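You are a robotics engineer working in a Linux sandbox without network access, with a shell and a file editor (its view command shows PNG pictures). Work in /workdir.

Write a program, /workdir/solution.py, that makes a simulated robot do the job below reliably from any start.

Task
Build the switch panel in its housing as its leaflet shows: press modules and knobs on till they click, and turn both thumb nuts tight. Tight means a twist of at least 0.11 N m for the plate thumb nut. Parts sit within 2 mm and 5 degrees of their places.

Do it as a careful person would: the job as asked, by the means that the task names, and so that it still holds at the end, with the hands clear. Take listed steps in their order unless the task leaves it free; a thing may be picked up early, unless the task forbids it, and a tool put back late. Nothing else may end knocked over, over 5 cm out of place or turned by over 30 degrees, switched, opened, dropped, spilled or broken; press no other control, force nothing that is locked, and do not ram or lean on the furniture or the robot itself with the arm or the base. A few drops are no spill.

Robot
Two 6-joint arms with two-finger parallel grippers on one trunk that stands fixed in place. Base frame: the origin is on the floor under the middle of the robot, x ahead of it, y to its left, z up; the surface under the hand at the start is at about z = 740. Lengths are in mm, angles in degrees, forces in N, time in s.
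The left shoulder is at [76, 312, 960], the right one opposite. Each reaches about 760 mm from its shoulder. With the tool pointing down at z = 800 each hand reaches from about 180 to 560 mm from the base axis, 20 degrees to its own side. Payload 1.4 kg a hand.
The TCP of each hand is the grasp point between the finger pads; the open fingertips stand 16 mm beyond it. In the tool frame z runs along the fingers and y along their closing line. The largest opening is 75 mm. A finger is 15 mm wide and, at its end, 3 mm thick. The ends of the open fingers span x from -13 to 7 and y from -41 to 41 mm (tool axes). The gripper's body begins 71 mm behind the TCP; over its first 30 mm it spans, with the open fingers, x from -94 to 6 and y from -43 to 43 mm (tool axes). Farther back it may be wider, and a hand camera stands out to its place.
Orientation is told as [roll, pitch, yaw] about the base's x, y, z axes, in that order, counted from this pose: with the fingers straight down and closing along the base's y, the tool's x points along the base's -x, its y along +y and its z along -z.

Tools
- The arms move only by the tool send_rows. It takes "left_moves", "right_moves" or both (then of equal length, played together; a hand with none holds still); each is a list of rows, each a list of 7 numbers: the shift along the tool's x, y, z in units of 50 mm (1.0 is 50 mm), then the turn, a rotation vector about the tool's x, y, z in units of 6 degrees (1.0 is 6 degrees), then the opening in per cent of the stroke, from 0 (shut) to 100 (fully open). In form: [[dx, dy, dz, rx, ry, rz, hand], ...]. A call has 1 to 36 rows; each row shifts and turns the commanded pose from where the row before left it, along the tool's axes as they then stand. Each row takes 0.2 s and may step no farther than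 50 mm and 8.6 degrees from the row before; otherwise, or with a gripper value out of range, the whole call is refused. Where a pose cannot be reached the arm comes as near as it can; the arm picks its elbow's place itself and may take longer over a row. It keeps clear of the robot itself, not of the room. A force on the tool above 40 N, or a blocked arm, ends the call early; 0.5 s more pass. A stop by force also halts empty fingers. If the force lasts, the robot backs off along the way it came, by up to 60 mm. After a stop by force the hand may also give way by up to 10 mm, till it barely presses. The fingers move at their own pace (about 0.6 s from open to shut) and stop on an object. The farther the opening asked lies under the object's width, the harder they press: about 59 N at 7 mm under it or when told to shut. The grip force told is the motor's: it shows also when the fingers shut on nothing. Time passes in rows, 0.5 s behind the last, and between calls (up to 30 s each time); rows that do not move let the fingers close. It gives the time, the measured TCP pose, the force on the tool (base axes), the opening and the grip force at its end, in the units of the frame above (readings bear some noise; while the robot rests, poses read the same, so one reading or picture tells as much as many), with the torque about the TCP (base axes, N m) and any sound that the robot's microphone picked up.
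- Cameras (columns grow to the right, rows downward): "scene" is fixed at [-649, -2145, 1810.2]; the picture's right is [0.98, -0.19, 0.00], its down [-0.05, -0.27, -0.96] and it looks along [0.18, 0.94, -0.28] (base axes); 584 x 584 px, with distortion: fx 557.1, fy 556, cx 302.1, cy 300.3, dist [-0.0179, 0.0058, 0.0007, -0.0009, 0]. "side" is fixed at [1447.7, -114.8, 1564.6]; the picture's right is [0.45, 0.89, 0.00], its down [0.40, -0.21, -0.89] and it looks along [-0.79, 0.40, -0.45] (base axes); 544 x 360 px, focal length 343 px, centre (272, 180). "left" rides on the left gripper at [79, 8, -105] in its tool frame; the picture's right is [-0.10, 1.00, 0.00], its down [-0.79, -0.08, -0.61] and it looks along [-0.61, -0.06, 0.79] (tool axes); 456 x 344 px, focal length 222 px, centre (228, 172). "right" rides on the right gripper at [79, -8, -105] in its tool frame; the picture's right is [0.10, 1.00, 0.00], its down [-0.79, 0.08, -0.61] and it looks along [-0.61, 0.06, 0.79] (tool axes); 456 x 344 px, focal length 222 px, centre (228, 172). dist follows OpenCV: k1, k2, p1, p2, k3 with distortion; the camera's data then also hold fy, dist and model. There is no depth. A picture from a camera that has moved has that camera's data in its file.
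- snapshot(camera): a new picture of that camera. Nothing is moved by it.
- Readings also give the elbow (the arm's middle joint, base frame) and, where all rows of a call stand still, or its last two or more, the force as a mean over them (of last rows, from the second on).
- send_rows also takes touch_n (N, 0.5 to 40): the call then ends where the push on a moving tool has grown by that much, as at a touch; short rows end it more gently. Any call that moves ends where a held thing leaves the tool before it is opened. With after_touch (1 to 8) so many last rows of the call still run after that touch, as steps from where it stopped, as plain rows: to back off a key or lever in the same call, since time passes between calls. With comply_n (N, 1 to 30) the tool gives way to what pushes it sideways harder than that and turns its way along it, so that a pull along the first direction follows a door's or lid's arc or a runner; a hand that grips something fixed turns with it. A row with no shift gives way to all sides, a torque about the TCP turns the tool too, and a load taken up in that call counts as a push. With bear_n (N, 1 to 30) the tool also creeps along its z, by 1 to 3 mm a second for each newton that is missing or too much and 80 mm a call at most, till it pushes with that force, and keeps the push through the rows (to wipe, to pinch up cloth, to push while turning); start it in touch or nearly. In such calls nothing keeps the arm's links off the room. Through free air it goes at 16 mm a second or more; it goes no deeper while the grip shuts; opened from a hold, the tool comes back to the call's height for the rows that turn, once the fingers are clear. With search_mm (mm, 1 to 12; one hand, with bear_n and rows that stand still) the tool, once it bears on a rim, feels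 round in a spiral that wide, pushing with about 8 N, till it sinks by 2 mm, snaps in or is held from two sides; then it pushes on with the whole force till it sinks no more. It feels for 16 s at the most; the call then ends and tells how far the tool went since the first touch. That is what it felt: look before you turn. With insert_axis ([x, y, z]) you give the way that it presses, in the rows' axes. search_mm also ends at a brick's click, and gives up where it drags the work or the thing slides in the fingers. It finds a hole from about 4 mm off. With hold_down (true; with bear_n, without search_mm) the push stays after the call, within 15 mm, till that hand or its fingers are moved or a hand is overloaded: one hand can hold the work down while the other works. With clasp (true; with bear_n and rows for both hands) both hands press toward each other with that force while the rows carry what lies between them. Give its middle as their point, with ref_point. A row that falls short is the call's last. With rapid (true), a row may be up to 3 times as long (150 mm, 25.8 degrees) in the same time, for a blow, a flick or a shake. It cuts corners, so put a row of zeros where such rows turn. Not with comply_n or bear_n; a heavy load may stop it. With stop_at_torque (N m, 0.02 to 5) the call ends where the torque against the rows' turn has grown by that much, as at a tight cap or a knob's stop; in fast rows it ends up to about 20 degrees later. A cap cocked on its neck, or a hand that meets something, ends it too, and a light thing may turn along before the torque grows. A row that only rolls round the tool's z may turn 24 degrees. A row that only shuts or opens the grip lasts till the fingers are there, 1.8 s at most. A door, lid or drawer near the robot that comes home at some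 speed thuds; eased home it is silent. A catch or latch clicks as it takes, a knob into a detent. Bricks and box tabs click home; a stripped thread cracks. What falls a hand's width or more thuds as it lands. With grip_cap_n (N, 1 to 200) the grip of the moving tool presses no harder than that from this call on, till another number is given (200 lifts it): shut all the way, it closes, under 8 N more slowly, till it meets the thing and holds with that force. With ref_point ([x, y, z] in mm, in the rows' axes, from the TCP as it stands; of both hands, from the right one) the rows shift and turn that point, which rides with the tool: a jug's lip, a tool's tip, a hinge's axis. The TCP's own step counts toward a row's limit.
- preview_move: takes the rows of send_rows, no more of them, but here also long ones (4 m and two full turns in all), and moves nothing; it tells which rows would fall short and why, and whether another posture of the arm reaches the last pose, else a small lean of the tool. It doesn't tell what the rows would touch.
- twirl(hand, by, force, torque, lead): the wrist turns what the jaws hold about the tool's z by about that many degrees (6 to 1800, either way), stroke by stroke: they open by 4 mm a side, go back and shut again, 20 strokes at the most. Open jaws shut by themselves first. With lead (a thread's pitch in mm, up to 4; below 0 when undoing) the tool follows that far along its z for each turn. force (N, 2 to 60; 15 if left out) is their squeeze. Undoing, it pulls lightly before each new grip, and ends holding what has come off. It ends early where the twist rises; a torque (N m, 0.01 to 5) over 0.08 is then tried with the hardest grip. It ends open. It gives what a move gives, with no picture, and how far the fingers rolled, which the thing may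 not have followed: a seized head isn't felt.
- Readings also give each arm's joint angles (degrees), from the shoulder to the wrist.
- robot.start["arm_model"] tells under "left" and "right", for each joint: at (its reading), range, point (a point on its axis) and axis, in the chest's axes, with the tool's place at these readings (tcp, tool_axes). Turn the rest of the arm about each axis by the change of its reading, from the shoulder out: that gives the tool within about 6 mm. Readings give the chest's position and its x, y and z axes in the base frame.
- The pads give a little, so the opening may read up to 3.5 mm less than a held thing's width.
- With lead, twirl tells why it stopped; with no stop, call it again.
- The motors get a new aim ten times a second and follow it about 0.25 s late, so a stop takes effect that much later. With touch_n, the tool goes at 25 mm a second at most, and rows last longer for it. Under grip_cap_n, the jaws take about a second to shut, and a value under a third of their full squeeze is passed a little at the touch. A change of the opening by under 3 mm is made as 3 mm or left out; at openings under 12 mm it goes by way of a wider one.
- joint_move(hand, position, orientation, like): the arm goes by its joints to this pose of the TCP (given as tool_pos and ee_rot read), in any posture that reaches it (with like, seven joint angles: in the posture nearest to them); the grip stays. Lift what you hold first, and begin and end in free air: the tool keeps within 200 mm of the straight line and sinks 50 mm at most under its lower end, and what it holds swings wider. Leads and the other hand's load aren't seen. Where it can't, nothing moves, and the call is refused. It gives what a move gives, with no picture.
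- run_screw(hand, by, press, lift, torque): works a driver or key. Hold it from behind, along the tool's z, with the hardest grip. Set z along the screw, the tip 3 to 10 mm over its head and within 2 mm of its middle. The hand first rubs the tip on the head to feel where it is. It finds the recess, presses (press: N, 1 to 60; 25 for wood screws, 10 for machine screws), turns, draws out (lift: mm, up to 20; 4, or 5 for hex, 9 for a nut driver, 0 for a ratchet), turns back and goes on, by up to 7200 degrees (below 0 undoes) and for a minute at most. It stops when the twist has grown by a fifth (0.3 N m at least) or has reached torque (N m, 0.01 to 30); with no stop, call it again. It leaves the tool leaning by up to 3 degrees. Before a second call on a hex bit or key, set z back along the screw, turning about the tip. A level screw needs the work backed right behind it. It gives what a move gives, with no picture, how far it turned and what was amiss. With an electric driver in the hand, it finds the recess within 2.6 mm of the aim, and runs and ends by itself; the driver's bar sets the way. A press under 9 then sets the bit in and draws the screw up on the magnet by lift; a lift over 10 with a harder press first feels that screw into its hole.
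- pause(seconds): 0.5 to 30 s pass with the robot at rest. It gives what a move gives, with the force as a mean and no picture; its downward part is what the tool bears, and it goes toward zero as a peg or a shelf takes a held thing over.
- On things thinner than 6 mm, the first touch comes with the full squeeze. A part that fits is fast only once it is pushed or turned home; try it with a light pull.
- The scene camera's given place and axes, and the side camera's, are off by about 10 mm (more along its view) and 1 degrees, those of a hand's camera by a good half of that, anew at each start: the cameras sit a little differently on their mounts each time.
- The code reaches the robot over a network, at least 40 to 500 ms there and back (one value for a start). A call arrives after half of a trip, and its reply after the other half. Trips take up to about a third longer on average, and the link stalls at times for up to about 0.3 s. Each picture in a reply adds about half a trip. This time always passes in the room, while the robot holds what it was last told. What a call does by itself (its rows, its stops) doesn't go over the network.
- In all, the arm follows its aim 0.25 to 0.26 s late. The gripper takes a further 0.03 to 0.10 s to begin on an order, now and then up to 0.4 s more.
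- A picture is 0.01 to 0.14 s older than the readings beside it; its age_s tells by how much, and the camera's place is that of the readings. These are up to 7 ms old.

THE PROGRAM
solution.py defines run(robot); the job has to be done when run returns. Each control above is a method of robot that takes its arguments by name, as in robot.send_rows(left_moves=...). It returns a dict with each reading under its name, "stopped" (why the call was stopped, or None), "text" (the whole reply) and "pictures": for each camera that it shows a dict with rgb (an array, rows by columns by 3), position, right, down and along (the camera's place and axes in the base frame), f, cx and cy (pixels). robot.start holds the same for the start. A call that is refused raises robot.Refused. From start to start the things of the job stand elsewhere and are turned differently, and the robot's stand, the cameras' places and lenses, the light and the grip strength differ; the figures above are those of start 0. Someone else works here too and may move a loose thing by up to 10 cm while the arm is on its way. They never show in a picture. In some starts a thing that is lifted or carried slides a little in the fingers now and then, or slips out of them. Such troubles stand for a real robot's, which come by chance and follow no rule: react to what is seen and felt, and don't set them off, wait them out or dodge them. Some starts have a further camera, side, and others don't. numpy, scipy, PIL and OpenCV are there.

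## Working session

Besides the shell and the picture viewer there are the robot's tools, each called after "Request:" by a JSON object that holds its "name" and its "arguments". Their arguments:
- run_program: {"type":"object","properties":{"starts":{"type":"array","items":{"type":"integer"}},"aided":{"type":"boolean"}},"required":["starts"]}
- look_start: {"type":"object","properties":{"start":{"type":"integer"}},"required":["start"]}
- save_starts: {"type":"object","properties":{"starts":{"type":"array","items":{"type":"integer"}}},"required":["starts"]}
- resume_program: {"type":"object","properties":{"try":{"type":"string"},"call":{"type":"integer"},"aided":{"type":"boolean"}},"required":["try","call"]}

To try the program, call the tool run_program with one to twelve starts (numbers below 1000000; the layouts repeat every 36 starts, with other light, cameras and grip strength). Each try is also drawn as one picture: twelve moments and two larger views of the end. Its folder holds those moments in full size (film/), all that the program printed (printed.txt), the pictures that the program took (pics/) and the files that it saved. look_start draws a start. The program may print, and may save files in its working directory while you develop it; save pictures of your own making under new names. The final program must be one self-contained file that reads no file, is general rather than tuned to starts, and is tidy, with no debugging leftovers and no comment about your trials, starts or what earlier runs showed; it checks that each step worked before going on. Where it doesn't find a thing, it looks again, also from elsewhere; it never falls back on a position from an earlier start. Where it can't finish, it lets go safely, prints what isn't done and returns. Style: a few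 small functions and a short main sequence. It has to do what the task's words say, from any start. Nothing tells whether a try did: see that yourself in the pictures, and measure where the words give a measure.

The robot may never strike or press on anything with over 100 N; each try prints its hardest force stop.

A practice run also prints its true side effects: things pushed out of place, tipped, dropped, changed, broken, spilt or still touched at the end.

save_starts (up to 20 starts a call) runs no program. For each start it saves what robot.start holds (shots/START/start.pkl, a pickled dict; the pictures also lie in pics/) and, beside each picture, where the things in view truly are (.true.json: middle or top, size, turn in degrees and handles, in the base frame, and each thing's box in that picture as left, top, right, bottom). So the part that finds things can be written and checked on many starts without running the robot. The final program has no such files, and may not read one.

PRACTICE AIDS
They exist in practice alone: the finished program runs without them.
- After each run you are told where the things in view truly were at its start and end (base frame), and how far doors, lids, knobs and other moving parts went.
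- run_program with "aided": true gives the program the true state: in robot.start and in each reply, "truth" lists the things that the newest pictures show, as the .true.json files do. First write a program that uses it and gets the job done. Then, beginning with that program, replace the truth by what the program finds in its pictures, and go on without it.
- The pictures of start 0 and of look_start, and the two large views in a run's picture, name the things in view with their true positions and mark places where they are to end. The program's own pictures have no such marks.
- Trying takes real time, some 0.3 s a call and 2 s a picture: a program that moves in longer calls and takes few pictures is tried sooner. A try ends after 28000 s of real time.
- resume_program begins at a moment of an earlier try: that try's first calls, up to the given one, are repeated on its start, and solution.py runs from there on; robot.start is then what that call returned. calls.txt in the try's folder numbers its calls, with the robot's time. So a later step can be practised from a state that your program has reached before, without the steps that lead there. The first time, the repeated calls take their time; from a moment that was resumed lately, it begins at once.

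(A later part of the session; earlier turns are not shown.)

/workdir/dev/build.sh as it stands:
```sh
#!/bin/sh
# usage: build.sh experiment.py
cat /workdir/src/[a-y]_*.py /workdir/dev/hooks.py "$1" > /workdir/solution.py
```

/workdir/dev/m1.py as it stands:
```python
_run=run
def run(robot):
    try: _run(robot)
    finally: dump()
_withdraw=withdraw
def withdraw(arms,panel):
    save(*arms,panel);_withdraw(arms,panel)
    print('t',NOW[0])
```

View /workdir/v/a.png

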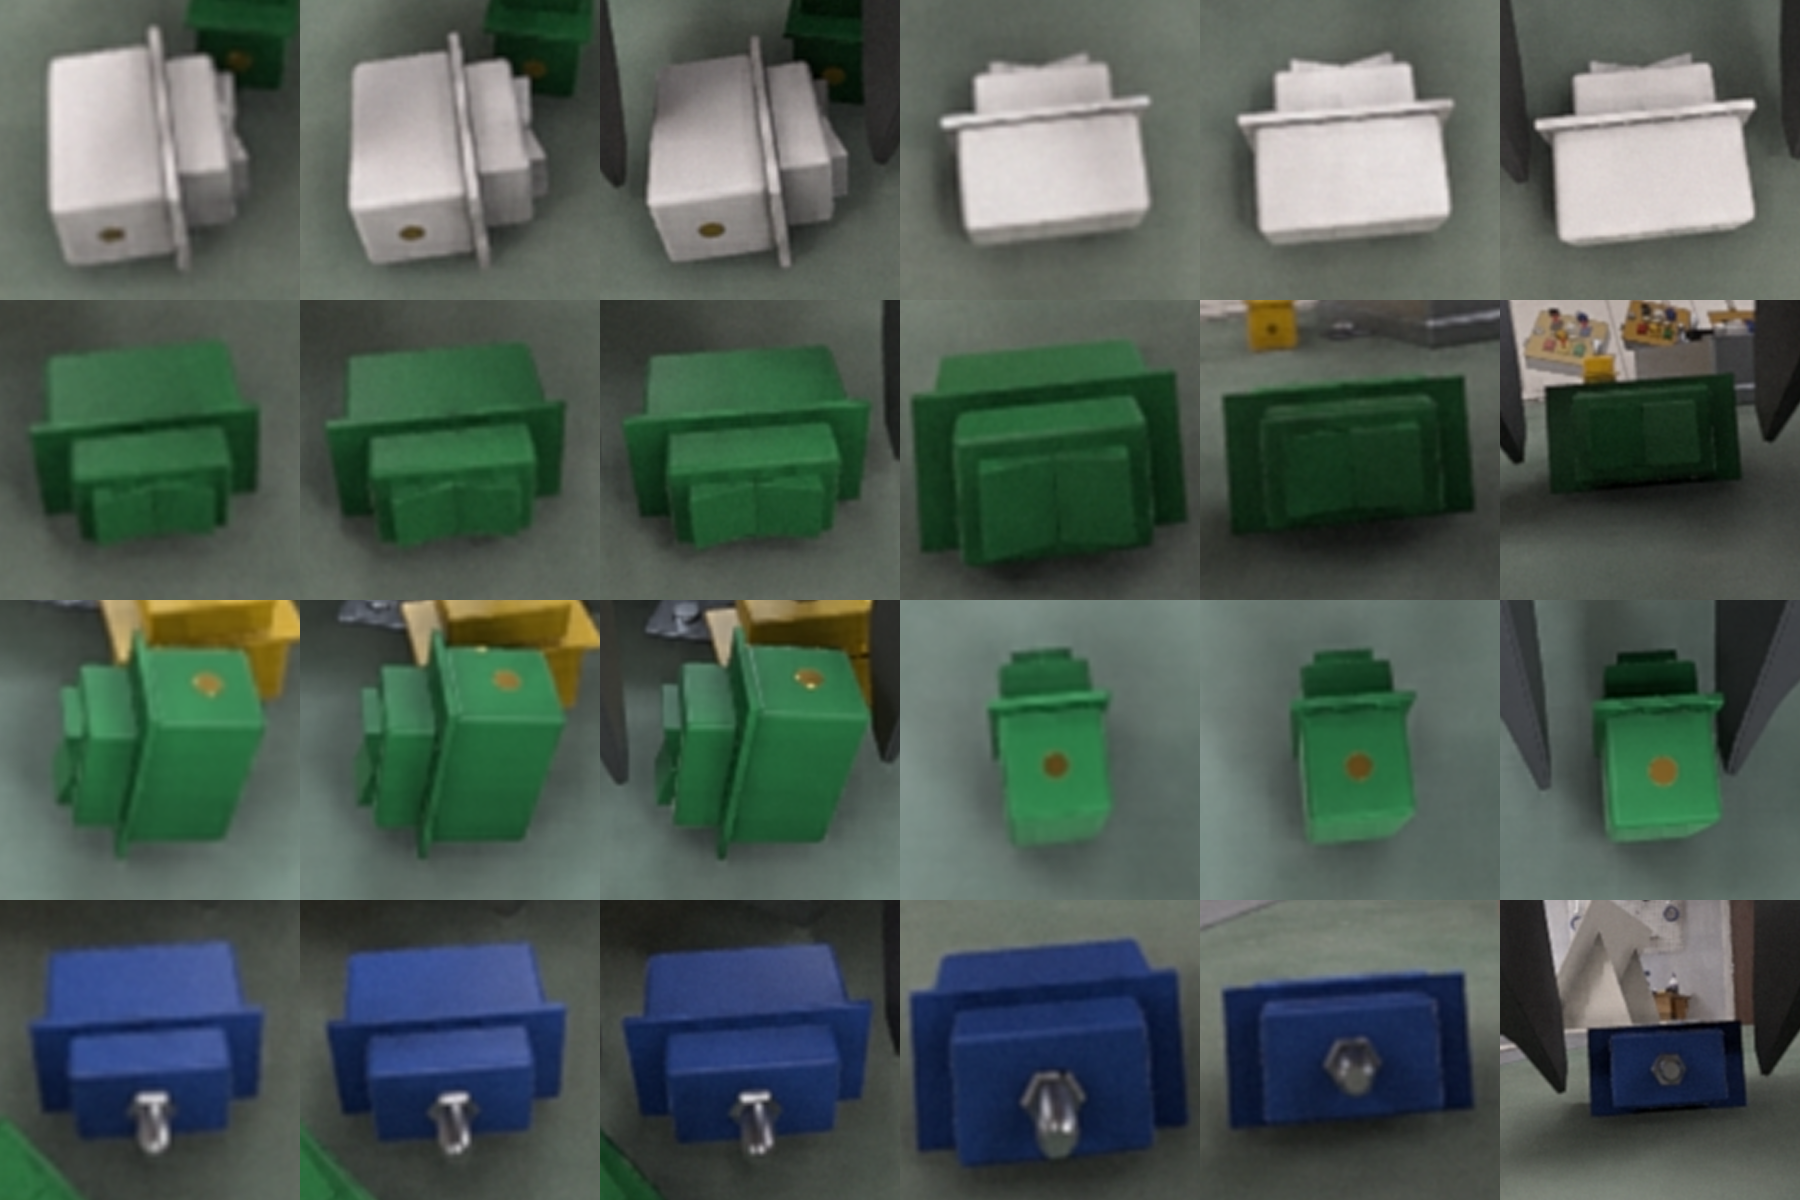

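```bash
cd /workdir/dev; sh build.sh m1.py
```

```text
(no output)
```

Request:
{"name": "run_program", "arguments": {"starts": [3033,3034,3036,3037,3039,3042,3044,3045,3046,3047,3048,3050]}}

```text
start 3033: the program ran to its end; ended at 1908 s after 1011 calls; force stops 0; side effects: none; picture: runs/049_start3033/film.png
truly, at the start (base frame, mm): brass cover plate middle [590.0, -185.0, 760.0], turned -90.0 degrees; black dimmer module middle [542.0, 231.0, 764.0], turned -124.0 degrees; white switch module middle [379.0, 226.0, 760.0], turned -100.0 degrees; blue dimmer module middle [419.0, 105.0, 764.0], turned -114.0 degrees; red switch module middle [639.0, 335.0, 760.0], turned -89.0 degrees; yellow dimmer module middle [621.0, 197.0, 764.0], turned -112.0 degrees; green switch module middle [341.0, 124.0, 760.0], turned -100.0 degrees; plate thumb nut middle [431.0, -20.0, 755.0], turned -94.0 degrees; plate thumb nut middle [422.0, -70.0, 755.0], turned -94.0 degrees; black dimmer knob middle [425.0, -110.0, 756.0], turned -90.0 degrees; blue dimmer knob middle [425.0, -162.0, 756.0], turned -90.0 degrees; yellow dimmer knob middle [429.0, -228.0, 756.0], turned -95.0 degrees; water pipe leaflet middle [420.0, 696.0, 873.0], turned 180.0 degrees
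truly, at the end (base frame, mm): brass cover plate middle [560.0, 29.0, 792.0], turned -90.0 degrees; black dimmer module middle [594.0, 61.0, 783.0], turned -90.0 degrees; white switch module middle [594.0, 30.0, 779.0], turned -90.0 degrees; blue dimmer module middle [594.0, -1.0, 783.0], turned -89.0 degrees; red switch module middle [526.0, 61.0, 779.0], turned -90.0 degrees; yellow dimmer module middle [526.0, 30.0, 782.0], turned -90.0 degrees; green switch module middle [526.0, -1.0, 779.0], turned -90.0 degrees; plate thumb nut middle [560.0, -30.0, 794.0], turned -125.0 degrees; plate thumb nut middle [560.0, 90.0, 794.0], turned -84.0 degrees; black dimmer knob middle [594.0, 61.0, 806.0], turned -65.0 degrees; blue dimmer knob middle [594.0, -1.0, 806.0], turned -81.0 degrees; yellow dimmer knob middle [526.0, 30.0, 806.0], turned -70.0 degrees; copper lock lever middle [415.0, -530.0, 757.0], turned -90.0 degrees; black lock lever middle [470.0, -530.0, 757.0], turned -90.0 degrees; brass lock lever middle [525.0, -530.0, 757.0], turned -90.0 degrees; dead bolt middle [600.0, -506.0, 748.0], turned -90.0 degrees
t 1908.3

start 3034: the program ran to its end; ended at 2148 s after 1078 calls; force stops 0; side effects: none; picture: runs/049_start3034/film.png
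truly, at the start (base frame, mm): brass cover plate middle [590.0, -185.0, 760.0], turned -90.0 degrees; black dimmer module middle [597.0, 219.0, 764.0], turned -78.0 degrees; white switch module middle [481.0, 294.0, 760.0], turned -65.0 degrees; blue dimmer module middle [401.0, 112.0, 764.0], turned -60.0 degrees; red switch module middle [554.0, 325.0, 760.0], turned -93.0 degrees; yellow dimmer module middle [516.0, 145.0, 764.0], turned -65.0 degrees; green switch module middle [489.0, 210.0, 760.0], turned -72.0 degrees; plate thumb nut middle [425.0, -6.0, 755.0], turned -90.0 degrees; plate thumb nut middle [421.0, -43.0, 755.0], turned -91.0 degrees; black dimmer knob middle [423.0, -94.0, 756.0], turned -87.0 degrees; blue dimmer knob middle [420.0, -147.0, 756.0], turned -87.0 degrees; yellow dimmer knob middle [425.0, -214.0, 756.0], turned -90.0 degrees; water pipe leaflet middle [420.0, 696.0, 873.0], turned 180.0 degrees
truly, at the end (base frame, mm): brass cover plate middle [560.0, 29.0, 792.0], turned -90.0 degrees; black dimmer module middle [594.0, 61.0, 783.0], turned -90.0 degrees; white switch module middle [594.0, 30.0, 779.0], turned -90.0 degrees; blue dimmer module middle [594.0, -1.0, 783.0], turned -90.0 degrees; red switch module middle [526.0, 61.0, 779.0], turned -90.0 degrees; yellow dimmer module middle [526.0, 30.0, 783.0], turned -90.0 degrees; green switch module middle [526.0, -1.0, 779.0], turned -90.0 degrees; plate thumb nut middle [560.0, 90.0, 794.0], turned -92.0 degrees; plate thumb nut middle [560.0, -30.0, 794.0], turned -112.0 degrees; black dimmer knob middle [594.0, 61.0, 806.0], turned -64.0 degrees; blue dimmer knob middle [594.0, -1.0, 806.0], turned -80.0 degrees; yellow dimmer knob middle [526.0, 30.0, 806.0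], turned -67.0 degrees; copper lock lever middle [415.0, -530.0, 757.0], turned -90.0 degrees; black lock lever middle [470.0, -530.0, 757.0], turned -90.0 degrees; brass lock lever middle [525.0, -530.0, 757.0], turned -90.0 degrees; water pipe leaflet middle [420.0, 696.0, 873.0], turned 180.0 degrees
t 2147.9

start 3036: the program ran to its end; ended at 1929 s after 1016 calls; force stops 0; side effects: none; picture: runs/049_start3036/film.png
truly, at the start (base frame, mm): brass cover plate middle [590.0, -185.0, 760.0], turned -90.0 degrees; black dimmer module middle [549.0, 231.0, 764.0], turned -81.0 degrees; white switch module middle [360.0, 277.0, 760.0], turned -84.0 degrees; blue dimmer module middle [452.0, 144.0, 764.0], turned -59.0 degrees; red switch module middle [488.0, 322.0, 760.0], turned -111.0 degrees; yellow dimmer module middle [632.0, 195.0, 764.0], turned -60.0 degrees; green switch module middle [412.0, 227.0, 760.0], turned -98.0 degrees; plate thumb nut middle [425.0, -20.0, 755.0], turned -90.0 degrees; plate thumb nut middle [433.0, -71.0, 755.0], turned -97.0 degrees; black dimmer knob middle [425.0, -110.0, 756.0], turned -90.0 degrees; blue dimmer knob middle [425.0, -161.0, 756.0], turned -85.0 degrees; yellow dimmer knob middle [425.0, -214.0, 756.0], turned -90.0 degrees; water pipe leaflet middle [420.0, 696.0, 873.0], turned 180.0 degrees
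truly, at the end (base frame, mm): brass cover plate middle [560.0, 29.0, 792.0], turned -90.0 degrees; black dimmer module middle [594.0, 61.0, 783.0], turned -90.0 degrees; white switch module middle [594.0, 30.0, 779.0], turned -90.0 degrees; blue dimmer module middle [594.0, -1.0, 783.0], turned -90.0 degrees; red switch module middle [526.0, 61.0, 779.0], turned -90.0 degrees; yellow dimmer module middle [526.0, 30.0, 783.0], turned -90.0 degrees; green switch module middle [526.0, -1.0, 779.0], turned -91.0 degrees; plate thumb nut middle [560.0, 90.0, 794.0], turned -86.0 degrees; plate thumb nut middle [560.0, -30.0, 794.0], turned -116.0 degrees; black dimmer knob middle [594.0, 61.0, 806.0], turned -62.0 degrees; blue dimmer knob middle [594.0, -1.0, 806.0], turned -77.0 degrees; yellow dimmer knob middle [526.0, 30.0, 806.0], turned -68.0 degrees; copper lock lever middle [415.0, -530.0, 757.0], turned -90.0 degrees; black lock lever middle [470.0, -530.0, 757.0], turned -90.0 degrees; brass lock lever middle [525.0, -530.0, 757.0], turned -90.0 degrees; dead bolt middle [600.0, -506.0, 748.0], turned -90.0 degrees
t 1928.8

start 3037: the program ran to its end; ended at 1900 s after 996 calls; force stops 0; side effects: none; picture: runs/049_start3037/film.png
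truly, at the start (base frame, mm): brass cover plate middle [590.0, -185.0, 760.0], turned -90.0 degrees; black dimmer module middle [637.0, 257.0, 764.0], turned -100.0 degrees; white switch module middle [417.0, 324.0, 760.0], turned -128.0 degrees; blue dimmer module middle [442.0, 154.0, 764.0], turned -110.0 degrees; red switch module middle [539.0, 314.0, 760.0], turned -56.0 degrees; yellow dimmer module middle [614.0, 168.0, 764.0], turned -92.0 degrees; green switch module middle [355.0, 164.0, 760.0], turned -69.0 degrees; plate thumb nut middle [424.0, -7.0, 755.0], turned -106.0 degrees; plate thumb nut middle [425.0, -58.0, 755.0], turned -90.0 degrees; black dimmer knob middle [425.0, -110.0, 756.0], turned -90.0 degrees; blue dimmer knob middle [425.0, -162.0, 756.0], turned -90.0 degrees; yellow dimmer knob middle [425.0, -214.0, 756.0], turned -90.0 degrees; water pipe leaflet middle [420.0, 696.0, 873.0], turned 180.0 degrees
truly, at the end (base frame, mm): brass cover plate middle [560.0, 29.0, 792.0], turned -90.0 degrees; black dimmer module middle [594.0, 61.0, 783.0], turned -90.0 degrees; white switch module middle [594.0, 30.0, 779.0], turned -90.0 degrees; blue dimmer module middle [594.0, -1.0, 783.0], turned -90.0 degrees; red switch module middle [526.0, 61.0, 779.0], turned -90.0 degrees; yellow dimmer module middle [526.0, 30.0, 783.0], turned -90.0 degrees; green switch module middle [526.0, -1.0, 779.0], turned -90.0 degrees; plate thumb nut middle [560.0, 90.0, 794.0], turned -110.0 degrees; plate thumb nut middle [560.0, -30.0, 794.0], turned -104.0 degrees; black dimmer knob middle [594.0, 61.0, 806.0], turned -65.0 degrees; blue dimmer knob middle [594.0, -1.0, 806.0], turned -67.0 degrees; yellow dimmer knob middle [526.0, 30.0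, 806.0], turned -68.0 degrees; copper lock lever middle [415.0, -530.0, 757.0], turned -90.0 degrees; black lock lever middle [470.0, -530.0, 757.0], turned -90.0 degrees; brass lock lever middle [525.0, -530.0, 757.0], turned -90.0 degrees; dead bolt middle [600.0, -506.0, 748.0], turned -90.0 degrees
t 1900.4

start 3039: the program ran to its end; ended at 2218 s after 1126 calls; force stops 0; side effects: none; picture: runs/049_start3039/film.png
truly, at the start (base frame, mm): brass cover plate middle [590.0, -185.0, 760.0], turned -90.0 degrees; black dimmer module middle [573.0, 234.0, 764.0], turned -108.0 degrees; white switch module middle [480.0, 179.0, 760.0], turned -62.0 degrees; blue dimmer module middle [394.0, 148.0, 764.0], turned -93.0 degrees; red switch module middle [528.0, 334.0, 760.0], turned -67.0 degrees; yellow dimmer module middle [603.0, 163.0, 764.0], turned -96.0 degrees; green switch module middle [492.0, 275.0, 760.0], turned -102.0 degrees; plate thumb nut middle [434.0, -21.0, 755.0], turned -88.0 degrees; plate thumb nut middle [425.0, -58.0, 755.0], turned -90.0 degrees; black dimmer knob middle [425.0, -110.0, 756.0], turned -90.0 degrees; blue dimmer knob middle [425.0, -162.0, 756.0], turned -90.0 degrees; yellow dimmer knob middle [425.0, -214.0, 756.0], turned -90.0 degrees; water pipe leaflet middle [420.0, 696.0, 873.0], turned 180.0 degrees
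truly, at the end (base frame, mm): brass cover plate middle [560.0, 29.0, 792.0], turned -90.0 degrees; black dimmer module middle [594.0, 61.0, 783.0], turned -91.0 degrees; white switch module middle [594.0, 30.0, 779.0], turned -90.0 degrees; blue dimmer module middle [594.0, -1.0, 783.0], turned -90.0 degrees; red switch module middle [526.0, 61.0, 779.0], turned -90.0 degrees; yellow dimmer module middle [526.0, 30.0, 783.0], turned -90.0 degrees; green switch module middle [526.0, -1.0, 779.0], turned -91.0 degrees; plate thumb nut middle [560.0, 90.0, 794.0], turned -96.0 degrees; plate thumb nut middle [560.0, -30.0, 794.0], turned -119.0 degrees; black dimmer knob middle [594.0, 61.0, 806.0], turned -65.0 degrees; blue dimmer knob middle [594.0, -1.0, 806.0], turned -82.0 degrees; yellow dimmer knob middle [526.0, 30.0, 806.0], turned -68.0 degrees; copper lock lever middle [415.0, -530.0, 757.0], turned -90.0 degrees; black lock lever middle [470.0, -530.0, 757.0], turned -90.0 degrees; brass lock lever middle [525.0, -530.0, 757.0], turned -90.0 degrees; dead bolt middle [600.0, -506.0, 748.0], turned -90.0 degrees
t 2218.3

start 3042: the program ran to its end; ended at 2733 s after 1221 calls; force stops 0; side effects: none; picture: runs/049_start3042/film.png
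truly, at the start (base frame, mm): brass cover plate middle [590.0, -185.0, 760.0], turned -90.0 degrees; black dimmer module middle [645.0, 132.0, 764.0], turned -120.0 degrees; white switch module middle [397.0, 209.0, 760.0], turned -65.0 degrees; blue dimmer module middle [373.0, 119.0, 764.0], turned -107.0 degrees; red switch module middle [639.0, 315.0, 760.0], turned -107.0 degrees; yellow dimmer module middle [469.0, 158.0, 764.0], turned -79.0 degrees; green switch module middle [563.0, 219.0, 760.0], turned -82.0 degrees; plate thumb nut middle [425.0, -6.0, 755.0], turned -90.0 degrees; plate thumb nut middle [427.0, -71.0, 755.0], turned -87.0 degrees; black dimmer knob middle [425.0, -110.0, 756.0], turned -90.0 degrees; blue dimmer knob middle [425.0, -162.0, 756.0], turned -90.0 degrees; yellow dimmer knob middle [425.0, -214.0, 756.0], turned -90.0 degrees; copper lock lever middle [415.0, -530.0, 757.0], turned -90.0 degrees; black lock lever middle [470.0, -530.0, 757.0], turned -90.0 degrees; water pipe leaflet middle [420.0, 696.0, 873.0], turned 180.0 degrees; brass lock lever middle [525.0, -530.0, 757.0], turned -90.0 degrees
truly, at the end (base frame, mm): brass cover plate middle [561.0, 29.0, 792.0], turned -90.0 degrees; black dimmer module middle [594.0, 61.0, 783.0], turned -90.0 degrees; white switch module middle [594.0, 30.0, 779.0], turned -90.0 degrees; blue dimmer module middle [594.0, -1.0, 783.0], turned -90.0 degrees; red switch module middle [526.0, 61.0, 779.0], turned -90.0 degrees; yellow dimmer module middle [526.0, 30.0, 783.0], turned -90.0 degrees; green switch module middle [526.0, -1.0, 779.0], turned -90.0 degrees; plate thumb nut middle [560.0, 90.0, 794.0], turned -94.0 degrees; plate thumb nut middle [560.0, -30.0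, 794.0], turned -101.0 degrees; black dimmer knob middle [594.0, 61.0, 806.0], turned -65.0 degrees; blue dimmer knob middle [594.0, -1.0, 806.0], turned -82.0 degrees; yellow dimmer knob middle [526.0, 30.0, 806.0], turned -68.0 degrees; copper lock lever middle [415.0, -530.0, 757.0], turned -90.0 degrees; black lock lever middle [470.0, -530.0, 757.0], turned -90.0 degrees; brass lock lever middle [525.0, -530.0, 757.0], turned -90.0 degrees; dead bolt middle [600.0, -506.0, 748.0], turned -90.0 degrees
t 2733.1

start 3044: the program ran to its end; ended at 1917 s after 975 calls; force stops 0; side effects: none; picture: runs/049_start3044/film.png
truly, at the start (base frame, mm): brass cover plate middle [590.0, -185.0, 760.0], turned -90.0 degrees; black dimmer module middle [540.0, 241.0, 764.0], turned -101.0 degrees; white switch module middle [388.0, 282.0, 760.0], turned -97.0 degrees; blue dimmer module middle [432.0, 152.0, 764.0], turned -64.0 degrees; red switch module middle [489.0, 296.0, 760.0], turned -102.0 degrees; yellow dimmer module middle [516.0, 166.0, 764.0], turned -112.0 degrees; green switch module middle [556.0, 295.0, 760.0], turned -84.0 degrees; plate thumb nut middle [432.0, -21.0, 755.0], turned -87.0 degrees; plate thumb nut middle [425.0, -58.0, 755.0], turned -90.0 degrees; black dimmer knob middle [425.0, -110.0, 756.0], turned -90.0 degrees; blue dimmer knob middle [425.0, -162.0, 756.0], turned -90.0 degrees; yellow dimmer knob middle [425.0, -214.0, 756.0], turned -90.0 degrees
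truly, at the end (base frame, mm): brass cover plate middle [560.0, 29.0, 792.0], turned -90.0 degrees; black dimmer module middle [594.0, 61.0, 783.0], turned -90.0 degrees; white switch module middle [594.0, 30.0, 779.0], turned -90.0 degrees; blue dimmer module middle [594.0, -1.0, 783.0], turned -90.0 degrees; red switch module middle [526.0, 61.0, 779.0], turned -90.0 degrees; yellow dimmer module middle [526.0, 30.0, 783.0], turned -90.0 degrees; green switch module middle [526.0, -1.0, 779.0], turned -90.0 degrees; plate thumb nut middle [560.0, 90.0, 794.0], turned -94.0 degrees; plate thumb nut middle [560.0, -30.0, 794.0], turned -103.0 degrees; black dimmer knob middle [594.0, 61.0, 806.0], turned -66.0 degrees; blue dimmer knob middle [594.0, -1.0, 806.0], turned -67.0 degrees; yellow dimmer knob middle [526.0, 30.0, 806.0], turned -68.0 degrees; copper lock lever middle [415.0, -530.0, 757.0], turned -90.0 degrees; black lock lever middle [470.0, -530.0, 757.0], turned -90.0 degrees; brass lock lever middle [525.0, -530.0, 757.0], turned -90.0 degrees; water pipe leaflet middle [420.0, 696.0, 873.0], turned 180.0 degrees
t 1916.8

start 3045: the program ran to its end; ended at 1865 s after 1010 calls; force stops 0; side effects: none; picture: runs/049_start3045/film.png
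truly, at the start (base frame, mm): brass cover plate middle [590.0, -185.0, 760.0], turned -90.0 degrees; black dimmer module middle [639.0, 222.0, 764.0], turned -67.0 degrees; white switch module middle [431.0, 175.0, 760.0], turned -71.0 degrees; blue dimmer module middle [369.0, 93.0, 764.0], turned -54.0 degrees; red switch module middle [506.0, 325.0, 760.0], turned -86.0 degrees; yellow dimmer module middle [642.0, 148.0, 764.0], turned -97.0 degrees; green switch module middle [442.0, 269.0, 760.0], turned -66.0 degrees; plate thumb nut middle [428.0, -17.0, 755.0], turned -102.0 degrees; plate thumb nut middle [425.0, -73.0, 755.0], turned -90.0 degrees; black dimmer knob middle [425.0, -110.0, 756.0], turned -90.0 degrees; blue dimmer knob middle [426.0, -161.0, 756.0], turned -87.0 degrees; yellow dimmer knob middle [425.0, -214.0, 756.0], turned -90.0 degrees; copper lock lever middle [415.0, -530.0, 757.0], turned -90.0 degrees; black lock lever middle [470.0, -530.0, 757.0], turned -90.0 degrees; water pipe leaflet middle [420.0, 696.0, 873.0], turned 180.0 degrees; brass lock lever middle [525.0, -530.0, 757.0], turned -90.0 degrees
truly, at the end (base frame, mm): brass cover plate middle [560.0, 29.0, 792.0], turned -90.0 degrees; black dimmer module middle [594.0, 61.0, 783.0], turned -90.0 degrees; white switch module middle [594.0, 30.0, 779.0], turned -90.0 degrees; blue dimmer module middle [594.0, -1.0, 783.0], turned -90.0 degrees; red switch module middle [526.0, 61.0, 779.0], turned -90.0 degrees; yellow dimmer module middle [526.0, 30.0, 783.0], turned -90.0 degrees; green switch module middle [526.0, -1.0, 779.0], turned -90.0 degrees; plate thumb nut middle [560.0, 90.0, 794.0], turned -105.0 degrees; plate thumb nut middle [560.0, -30.0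, 794.0], turned -104.0 degrees; black dimmer knob middle [594.0, 61.0, 806.0], turned -65.0 degrees; blue dimmer knob middle [594.0, -1.0, 806.0], turned -77.0 degrees; yellow dimmer knob middle [526.0, 30.0, 806.0], turned -68.0 degrees; copper lock lever middle [415.0, -530.0, 757.0], turned -90.0 degrees; black lock lever middle [470.0, -530.0, 757.0], turned -90.0 degrees; brass lock lever middle [525.0, -530.0, 757.0], turned -90.0 degrees; dead bolt middle [600.0, -506.0, 748.0], turned -90.0 degrees
t 1864.7

start 3046: the program ran to its end; ended at 1911 s after 999 calls; force stops 0; side effects: none; picture: runs/049_start3046/film.png
truly, at the start (base frame, mm): brass cover plate middle [590.0, -185.0, 760.0], turned -90.0 degrees; black dimmer module middle [572.0, 231.0, 764.0], turned -85.0 degrees; white switch module middle [421.0, 185.0, 760.0], turned -79.0 degrees; blue dimmer module middle [391.0, 115.0, 764.0], turned -116.0 degrees; red switch module middle [571.0, 297.0, 760.0], turned -112.0 degrees; yellow dimmer module middle [603.0, 146.0, 764.0], turned -110.0 degrees; green switch module middle [496.0, 287.0, 760.0], turned -106.0 degrees; plate thumb nut middle [421.0, -20.0, 755.0], turned -86.0 degrees; plate thumb nut middle [416.0, -70.0, 755.0], turned -90.0 degrees; black dimmer knob middle [425.0, -110.0, 756.0], turned -90.0 degrees; blue dimmer knob middle [425.0, -162.0, 756.0], turned -90.0 degrees; yellow dimmer knob middle [425.0, -214.0, 756.0], turned -90.0 degrees; copper lock lever middle [415.0, -530.0, 757.0], turned -90.0 degrees; black lock lever middle [470.0, -530.0, 757.0], turned -90.0 degrees; brass lock lever middle [525.0, -530.0, 757.0], turned -90.0 degrees; dead bolt middle [600.0, -506.0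, 748.0], turned -90.0 degrees
truly, at the end (base frame, mm): brass cover plate middle [560.0, 29.0, 792.0], turned -90.0 degrees; black dimmer module middle [594.0, 61.0, 783.0], turned -90.0 degrees; white switch module middle [594.0, 30.0, 779.0], turned -89.0 degrees; blue dimmer module middle [594.0, -1.0, 783.0], turned -90.0 degrees; red switch module middle [526.0, 61.0, 779.0], turned -90.0 degrees; yellow dimmer module middle [526.0, 30.0, 783.0], turned -90.0 degrees; green switch module middle [526.0, -1.0, 779.0], turned -90.0 degrees; plate thumb nut middle [560.0, 90.0, 794.0], turned -86.0 degrees; plate thumb nut middle [560.0, -30.0, 794.0], turned -111.0 degrees; black dimmer knob middle [594.0, 61.0, 806.0], turned -66.0 degrees; blue dimmer knob middle [594.0, -1.0, 806.0], turned -81.0 degrees; yellow dimmer knob middle [526.0, 30.0, 806.0], turned -68.0 degrees; copper lock lever middle [415.0, -530.0, 757.0], turned -90.0 degrees; black lock lever middle [470.0, -530.0, 757.0], turned -90.0 degrees; brass lock lever middle [525.0, -530.0, 757.0], turned -90.0 degrees; water pipe leaflet middle [420.0, 696.0, 873.0], turned 180.0 degrees
t 1910.8

start 3047: the program ran to its end; ended at 1920 s after 1033 calls; force stops 0; side effects: none; picture: runs/049_start3047/film.png
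truly, at the start (base frame, mm): brass cover plate middle [590.0, -185.0, 760.0], turned -90.0 degrees; black dimmer module middle [668.0, 257.0, 764.0], turned -65.0 degrees; white switch module middle [499.0, 304.0, 760.0], turned -56.0 degrees; blue dimmer module middle [464.0, 130.0, 764.0], turned -52.0 degrees; red switch module middle [577.0, 289.0, 760.0], turned -122.0 degrees; yellow dimmer module middle [634.0, 165.0, 764.0], turned -78.0 degrees; green switch module middle [455.0, 243.0, 760.0], turned -77.0 degrees; plate thumb nut middle [425.0, -6.0, 755.0], turned -90.0 degrees; plate thumb nut middle [414.0, -65.0, 755.0], turned -87.0 degrees; black dimmer knob middle [422.0, -124.0, 756.0], turned -91.0 degrees; blue dimmer knob middle [425.0, -162.0, 756.0], turned -90.0 degrees; yellow dimmer knob middle [425.0, -214.0, 756.0], turned -90.0 degrees; copper lock lever middle [415.0, -530.0, 757.0], turned -90.0 degrees; black lock lever middle [470.0, -530.0, 757.0], turned -90.0 degrees; water pipe leaflet middle [420.0, 696.0, 873.0], turned 180.0 degrees; brass lock lever middle [525.0, -530.0, 757.0], turned -90.0 degrees
truly, at the end (base frame, mm): brass cover plate middle [560.0, 29.0, 792.0], turned -90.0 degrees; black dimmer module middle [594.0, 61.0, 783.0], turned -90.0 degrees; white switch module middle [594.0, 30.0, 779.0], turned -90.0 degrees; blue dimmer module middle [594.0, -1.0, 783.0], turned -90.0 degrees; red switch module middle [526.0, 61.0, 779.0], turned -90.0 degrees; yellow dimmer module middle [526.0, 30.0, 783.0], turned -90.0 degrees; green switch module middle [526.0, -1.0, 779.0], turned -90.0 degrees; plate thumb nut middle [560.0, 90.0, 794.0], turned -93.0 degrees; plate thumb nut middle [560.0, -30.0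, 794.0], turned -101.0 degrees; black dimmer knob middle [594.0, 61.0, 806.0], turned -66.0 degrees; blue dimmer knob middle [594.0, -1.0, 806.0], turned -82.0 degrees; yellow dimmer knob middle [526.0, 30.0, 806.0], turned -67.0 degrees; copper lock lever middle [415.0, -530.0, 757.0], turned -90.0 degrees; black lock lever middle [470.0, -530.0, 757.0], turned -90.0 degrees; brass lock lever middle [525.0, -530.0, 757.0], turned -90.0 degrees; dead bolt middle [600.0, -506.0, 748.0], turned -90.0 degrees
t 1919.7

start 3048: the program ran to its end; ended at 2225 s after 1007 calls; force stops 0; side effects: none; picture: runs/049_start3048/film.png
truly, at the start (base frame, mm): brass cover plate middle [590.0, -185.0, 760.0], turned -90.0 degrees; black dimmer module middle [544.0, 230.0, 764.0], turned -98.0 degrees; white switch module middle [404.0, 314.0, 760.0], turned -95.0 degrees; blue dimmer module middle [452.0, 166.0, 764.0], turned -93.0 degrees; red switch module middle [634.0, 199.0, 760.0], turned -85.0 degrees; yellow dimmer module middle [560.0, 158.0, 764.0], turned -75.0 degrees; green switch module middle [446.0, 220.0, 760.0], turned -69.0 degrees; plate thumb nut middle [422.0, -21.0, 755.0], turned -95.0 degrees; plate thumb nut middle [425.0, -58.0, 755.0], turned -90.0 degrees; black dimmer knob middle [425.0, -110.0, 756.0], turned -90.0 degrees; blue dimmer knob middle [425.0, -162.0, 756.0], turned -90.0 degrees; yellow dimmer knob middle [425.0, -214.0, 756.0], turned -90.0 degrees
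truly, at the end (base frame, mm): brass cover plate middle [560.0, 29.0, 792.0], turned -89.0 degrees; black dimmer module middle [594.0, 61.0, 783.0], turned -90.0 degrees; white switch module middle [594.0, 30.0, 779.0], turned -90.0 degrees; blue dimmer module middle [594.0, -1.0, 783.0], turned -90.0 degrees; red switch module middle [526.0, 61.0, 779.0], turned -90.0 degrees; yellow dimmer module middle [526.0, 30.0, 783.0], turned -90.0 degrees; green switch module middle [526.0, -1.0, 779.0], turned -90.0 degrees; plate thumb nut middle [560.0, 90.0, 794.0], turned -85.0 degrees; plate thumb nut middle [560.0, -30.0, 794.0], turned -104.0 degrees; black dimmer knob middle [594.0, 61.0, 806.0], turned -64.0 degrees; blue dimmer knob middle [594.0, -1.0, 806.0], turned -66.0 degrees; yellow dimmer knob middle [526.0, 30.0, 806.0], turned -68.0 degrees; copper lock lever middle [415.0, -530.0, 757.0], turned -90.0 degrees; black lock lever middle [470.0, -530.0, 757.0], turned -90.0 degrees; brass lock lever middle [525.0, -530.0, 757.0], turned -90.0 degrees; dead bolt middle [600.0, -506.0, 748.0], turned -90.0 degrees
t 2225.2

start 3050: the program ran to its end; ended at 1885 s after 1040 calls; force stops 0; side effects: none; picture: runs/049_start3050/film.png
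truly, at the start (base frame, mm): brass cover plate middle [590.0, -185.0, 760.0], turned -90.0 degrees; black dimmer module middle [538.0, 239.0, 764.0], turned -105.0 degrees; white switch module middle [548.0, 359.0, 760.0], turned -91.0 degrees; blue dimmer module middle [453.0, 130.0, 764.0], turned -86.0 degrees; red switch module middle [657.0, 219.0, 760.0], turned -70.0 degrees; yellow dimmer module middle [633.0, 164.0, 764.0], turned -92.0 degrees; green switch module middle [535.0, 153.0, 760.0], turned -80.0 degrees; plate thumb nut middle [425.0, -6.0, 755.0], turned -90.0 degrees; plate thumb nut middle [425.0, -58.0, 755.0], turned -90.0 degrees; black dimmer knob middle [425.0, -110.0, 756.0], turned -90.0 degrees; blue dimmer knob middle [425.0, -162.0, 756.0], turned -90.0 degrees; yellow dimmer knob middle [425.0, -214.0, 756.0], turned -90.0 degrees; copper lock lever middle [415.0, -530.0, 757.0], turned -90.0 degrees; water pipe leaflet middle [420.0, 696.0, 873.0], turned 180.0 degrees; black lock lever middle [470.0, -530.0, 757.0], turned -90.0 degrees; brass lock lever middle [525.0, -530.0, 757.0], turned -90.0 degrees
truly, at the end (base frame, mm): brass cover plate middle [561.0, 29.0, 792.0], turned -90.0 degrees; black dimmer module middle [594.0, 61.0, 783.0], turned -90.0 degrees; white switch module middle [594.0, 30.0, 779.0], turned -90.0 degrees; blue dimmer module middle [594.0, -1.0, 783.0], turned -90.0 degrees; red switch module middle [526.0, 61.0, 779.0], turned -90.0 degrees; yellow dimmer module middle [526.0, 30.0, 783.0], turned -91.0 degrees; green switch module middle [526.0, -1.0, 779.0], turned -90.0 degrees; plate thumb nut middle [560.0, 90.0, 794.0], turned -93.0 degrees; plate thumb nut middle [560.0, -30.0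, 794.0], turned -119.0 degrees; black dimmer knob middle [594.0, 61.0, 806.0], turned -65.0 degrees; blue dimmer knob middle [594.0, -1.0, 806.0], turned -67.0 degrees; yellow dimmer knob middle [526.0, 30.0, 806.0], turned -68.0 degrees; copper lock lever middle [415.0, -530.0, 757.0], turned -90.0 degrees; black lock lever middle [470.0, -530.0, 757.0], turned -90.0 degrees; brass lock lever middle [525.0, -530.0, 757.0], turned -90.0 degrees; dead bolt middle [600.0, -506.0, 748.0], turned -90.0 degrees
t 1884.7
```

```bash
cd /workdir/dev; cat odd.py; python odd.py 049 | cut -c1-200; for d in ../runs/049*; do echo "$d snaps $(grep pressed $d/notes.txt | grep -c 'snap\|click') fits $(grep -c ===== $d/notes.txt) strokes $(grep -c stroke $d/notes.txt)"; grep -h "tight\|is_down" $d/notes.txt | cut -c1-120; done
```

```text
"""odd events of the runs with this prefix"""
import sys,glob,re
for r in sorted(glob.glob('/workdir/runs/'+sys.argv[1]+'*')):
    L=open(r+'/notes.txt').read().split('\n');out=[];part='';tries=0;seen=set()
    for l in L:
        w=l.split()
        if len(w)<3: continue
        nums=[float(x) for x in re.findall(r'-?\d+\.?\d*',' '.join(w[3:]))]
        if w[2]=='=====':
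            if tries>2: out.append('%s: %d tries'%(part,tries))
            part=' '.join(w[3:5]);tries=0
            if part in seen and part!='thumb nut': out.append('%s again %s'%(w[0],part))
            seen.add(part)
        if w[2]=='settled': tries+=1
        if w[2] in("STOP","SLIPPED","REACH","SLID","righting","NOGRASP"): out.append('%s v%s %s %s'%(w[0],w[1],part,re.sub(r'stopped in |\(the readings.*|; the commanded.*','',' '.join(w[2:]))[:75]))
        if w[2]=="spot" and (nums[1]<0.05 or max(map(abs,nums[2:4]))>14 and part!="thumb nut"): out.append('%s v%s %s spot %s %s %s'%(w[0],w[1],part,w[3],w[4],nums[2:4]))
        if w[2]=='measure' and (nums[0]<.55 or max(map(abs,nums[1:4]))>1.6): out.append('%s v%s %s measure %s %s'%(w[0],w[1],part,w[3],nums[1:7]))
        if w[2]=='settled' and max(nums[2:4])>90: out.append('%s %s unsettled'%(w[0],part))
    print(r.split('/')[-1],'t=%s'%[l for l in L if l.strip()][-1].split()[0]);
    for o in out[:int(sys.argv[2]) if len(sys.argv)>2 else 10]: print('    ',o)
049_start3033 t=1896
049_start3034 t=2135
     159 v22 white module spot 23 -0.31 [-60.6, 10.4]
     244 v31 black module SLIPPED
     244 again black module
     317 v41 black module righting left 47 84.91 35.89 lean 40.00 -> [368.5 347.1 751.3] 85.02 5.87
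     373 v44 black module righting left 44 84.84 4.59 lean 15.00 -> [366.9 326.9 742.9] 15.00 95.00
     601 v63 red module spot 40 -0.50 [0.0, 0.0]
049_start3036 t=1916
049_start3037 t=1888
     265 v33 green module spot 23 0.32 [65.5, 18.3]
049_start3039 t=2206
     533 cover plate unsettled
     1177 v62 thumb nut STOP row 6 (left hand): the held thing left the tool
     1193 v62 thumb nut STOP row 5 (left hand): the held thing left the tool
     1207 v62 thumb nut STOP row 7 (left hand): the held thing left the tool
     1222 v62 thumb nut STOP row 7 (left hand): the held thing left the tool
     1237 v62 thumb nut STOP row 7 (left hand): the held thing left the tool
     1252 v62 thumb nut STOP row 7 (left hand): the held thing left the tool
     1267 v62 thumb nut STOP row 7 (left hand): the held thing left the tool
     1283 v62 thumb nut STOP row 7 (left hand): the held thing left the tool
     1298 v62 thumb nut STOP row 7 (left hand): the held thing left the tool
049_start3042 t=2719
     231 v26 black module spot 40 0.37 [60.3, 35.7]
     298 black module unsettled
     cover plate: 8 tries
     890 again cover plate
     1141 cover plate unsettled
     cover plate: 6 tries
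049_start3044 t=1904
049_start3045 t=1853
     137 v21 white module spot 40 0.21 [-44.4, 24.6]
049_start3046 t=1898
     278 v34 green module measure 0.75 [-1.6, 0.3, -2.3, 0.1, -0.0, -0.1]
     376 v44 red module measure 0.80 [-1.8, -0.1, -0.8, -0.0, 0.0, 0.0]
049_start3047 t=1907
     105 v19 blue module measure 0.91 [-0.5, 0.2, -2.3, 0.0, -0.2, -0.0]
     270 v34 green module spot 23 0.20 [-9.3, -58.2]
     352 v43 yellow module measure 0.93 [-1.8, -0.2, 0.2, 0.1, -0.1, 0.1]
     1696 v74 yellow knob spot 23 0.01 [-1.4, -0.3]
     1860 black knob unsettled
     1891 black knob unsettled
049_start3048 t=2211
     thumb nut: 6 tries
     2038 v83 yellow knob measure 0 [0.0, 0.0, 0.0, 0.0, 0.0, 0.0]
049_start3050 t=1872
     186 v26 black module spot 40 0.26 [45.5, -41.8]
     453 red module unsettled
../runs/049_start3033 snaps 9 fits 12 strokes 54
1102  62  tight [1.2 1.2 1.8 3.2 2.4 2.9 2.2 3.9]
1108  63 is_down 0.91 0.70 [1.1 -0.2 1.2 -0.1 -0.3 -0. ]
1682  69  tight [1.5 1.4 0.8 1.7 2.4 4.3 1.9 3.4]
1688  70 is_down 0.86 0.79 [0.6 -0.1 2. 0.2 -0.1 -0. ]
../runs/049_start3034 snaps 9 fits 13 strokes 52
1356  85  tight [1.3 1.5 1.2 1.4 1.6 1.8 3.8 3.7]
1363  86 is_down 0.88 0.74 [0.3 -0.1 0. 0. -0.3 -0.3]
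1938  92  tight [1.2 0.8 1.6 1.9 2. 1.5 3.5 3.9]
1945  93 is_down 0.92 0.78 [0.5 0.5 2.2 0.4 -0.3 -0. ]
../runs/049_start3036 snaps 9 fits 12 strokes 53
1143  62  tight [1.7 2.7 2.6 4.7 2.8 3. 2.3 3.7]
1149  63 is_down 0.86 0.81 [0.3 0.1 1.9 -0.1 -0.2 0. ]
1719  69  tight [1.1 1. 1.3 2.1 2.3 3.3 1.2 4. ]
1726  70 is_down 0.89 0.74 [0.2 -0.2 0.6 0.1 0.1 -0. ]
../runs/049_start3037 snaps 9 fits 12 strokes 54
1105  63  tight [1.2 1.7 1.8 1.4 2.3 4.4 2. 6. ]
1112  64 is_down 0.92 0.74 [0.2 0.8 2. 0. -0.1 0.2]
1718  71  tight [1.1 1.4 1.5 1.7 2.5 3.9 3.1 5. ]
1725  72 is_down 0.84 0.82 [0.1 0. 1.2 0.3 0. 0. ]
../runs/049_start3039 snaps 9 fits 12 strokes 64
1342  62  tight [1.7 3. 0.9 2.9 1. 4.6 1.6 3.7]
1349  63 is_down 0.84 0.76 [-0.2 -0.2 -0.3 -0.2 -0.3 -0. ]
1975  69  tight [1.6 1.4 1.7 1.2 2.8 4.5 0.5 4.3]
1981  70 is_down 0.83 0.77 [0.9 0.1 2.1 0.2 -0.3 -0. ]
../runs/049_start3042 snaps 9 fits 13 strokes 52
1823  82  tight [1.6 1.3 1.6 1.3 1.4 2.2 4.1 3.5]
1831  83 is_down 0.89 0.75 [0.2 -0.3 1.3 -0.2 -0.3 0.1]
2488  90  tight [2.3 1.4 1.4 1.9 1.7 3.5 1.6 4. ]
2497  91 is_down 0.90 0.77 [1.3 -0.4 1.2 0.4 -0.3 -0. ]
../runs/049_start3044 snaps 9 fits 12 strokes 53
1096  64  tight [1.5 1.2 1.1 1.1 1.6 2.4 4.1 4. ]
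1103  65 is_down 0.94 0.87 [-1.1 0.7 1.8 0.1 -0.1 -0. ]
1711  71  tight [1. 1.7 2.1 1.5 2.2 4.2 2.6 4.4]
1717  72 is_down 0.90 0.80 [0.2 0.2 1. 0.1 -0. -0. ]
../runs/049_start3045 snaps 9 fits 12 strokes 52
1086  68  tight [1. 1.5 1.4 1.6 1.4 3.7 1.7 4.8]
1093  69 is_down 0.84 0.64 [0. -0.7 -0.1 -0.4 -0.3 -0. ]
1657  76  tight [1.1 1.1 1.6 1.7 1.5 2.5 4.9 3.5]
1664  77 is_down 0.90 0.81 [0.4 0.1 1.9 0.2 -0.2 -0.1]
../runs/049_start3046 snaps 9 fits 12 strokes 53
1102  62  tight [1.2 1.1 2.1 3.9 2.6 3. 2.3 4.7]
1108  63 is_down 0.93 0.83 [-0.2 -0.2 1.8 -0.2 -0.3 0.1]
1722  72  tight [1.3 1.3 1.4 1.8 1.6 1.7 4. 4.2]
1730  73 is_down 0.82 0.75 [0.7 -0.1 1.7 0.4 -0.2 -0. ]
../runs/049_start3047 snaps 9 fits 12 strokes 52
1085  63  tight [1.7 0.8 1.3 1.5 2.5 1.9 4. 4. ]
1092  64 is_down 0.91 0.77 [0.4 -0.8 1.4 -0.4 -0.4 -0.1]
1678  71  tight [1.4 1.1 1.5 2.4 1.7 4.5 2.4 4.2]
1685  72 is_down 0.90 0.81 [-0. 0.9 1.6 0.3 -0.4 0. ]
../runs/049_start3048 snaps 9 fits 12 strokes 51
1317  69  tight [1.6 1.5 0.5 1.2 1.6 3.8 0.2 4. ]
1325  70 is_down 0.93 0.64 [-1.5 0.5 2.1 0. -0.1 0.6]
1981  76  tight [1.1 1.4 1.7 1.3 1.9 3.6 1.9 4.9]
1988  77 is_down 0.87 0.73 [0.5 -0.4 -0.6 0.2 -0.2 -0.1]
../runs/049_start3050 snaps 9 fits 12 strokes 53
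1106  68  tight [1.6 1.2 1.2 1.4 1.6 2.9 4.6 4. ]
1113  69 is_down 0.91 0.74 [-0. -0. 2.2 0. -0.2 -0. ]
1699  76  tight [1.5 1.6 1.4 1.3 3.1 3.9 1.9 4.6]
1705  77 is_down 0.87 0.75 [0.4 0.2 0.2 0.4 -0.4 0. ]
```

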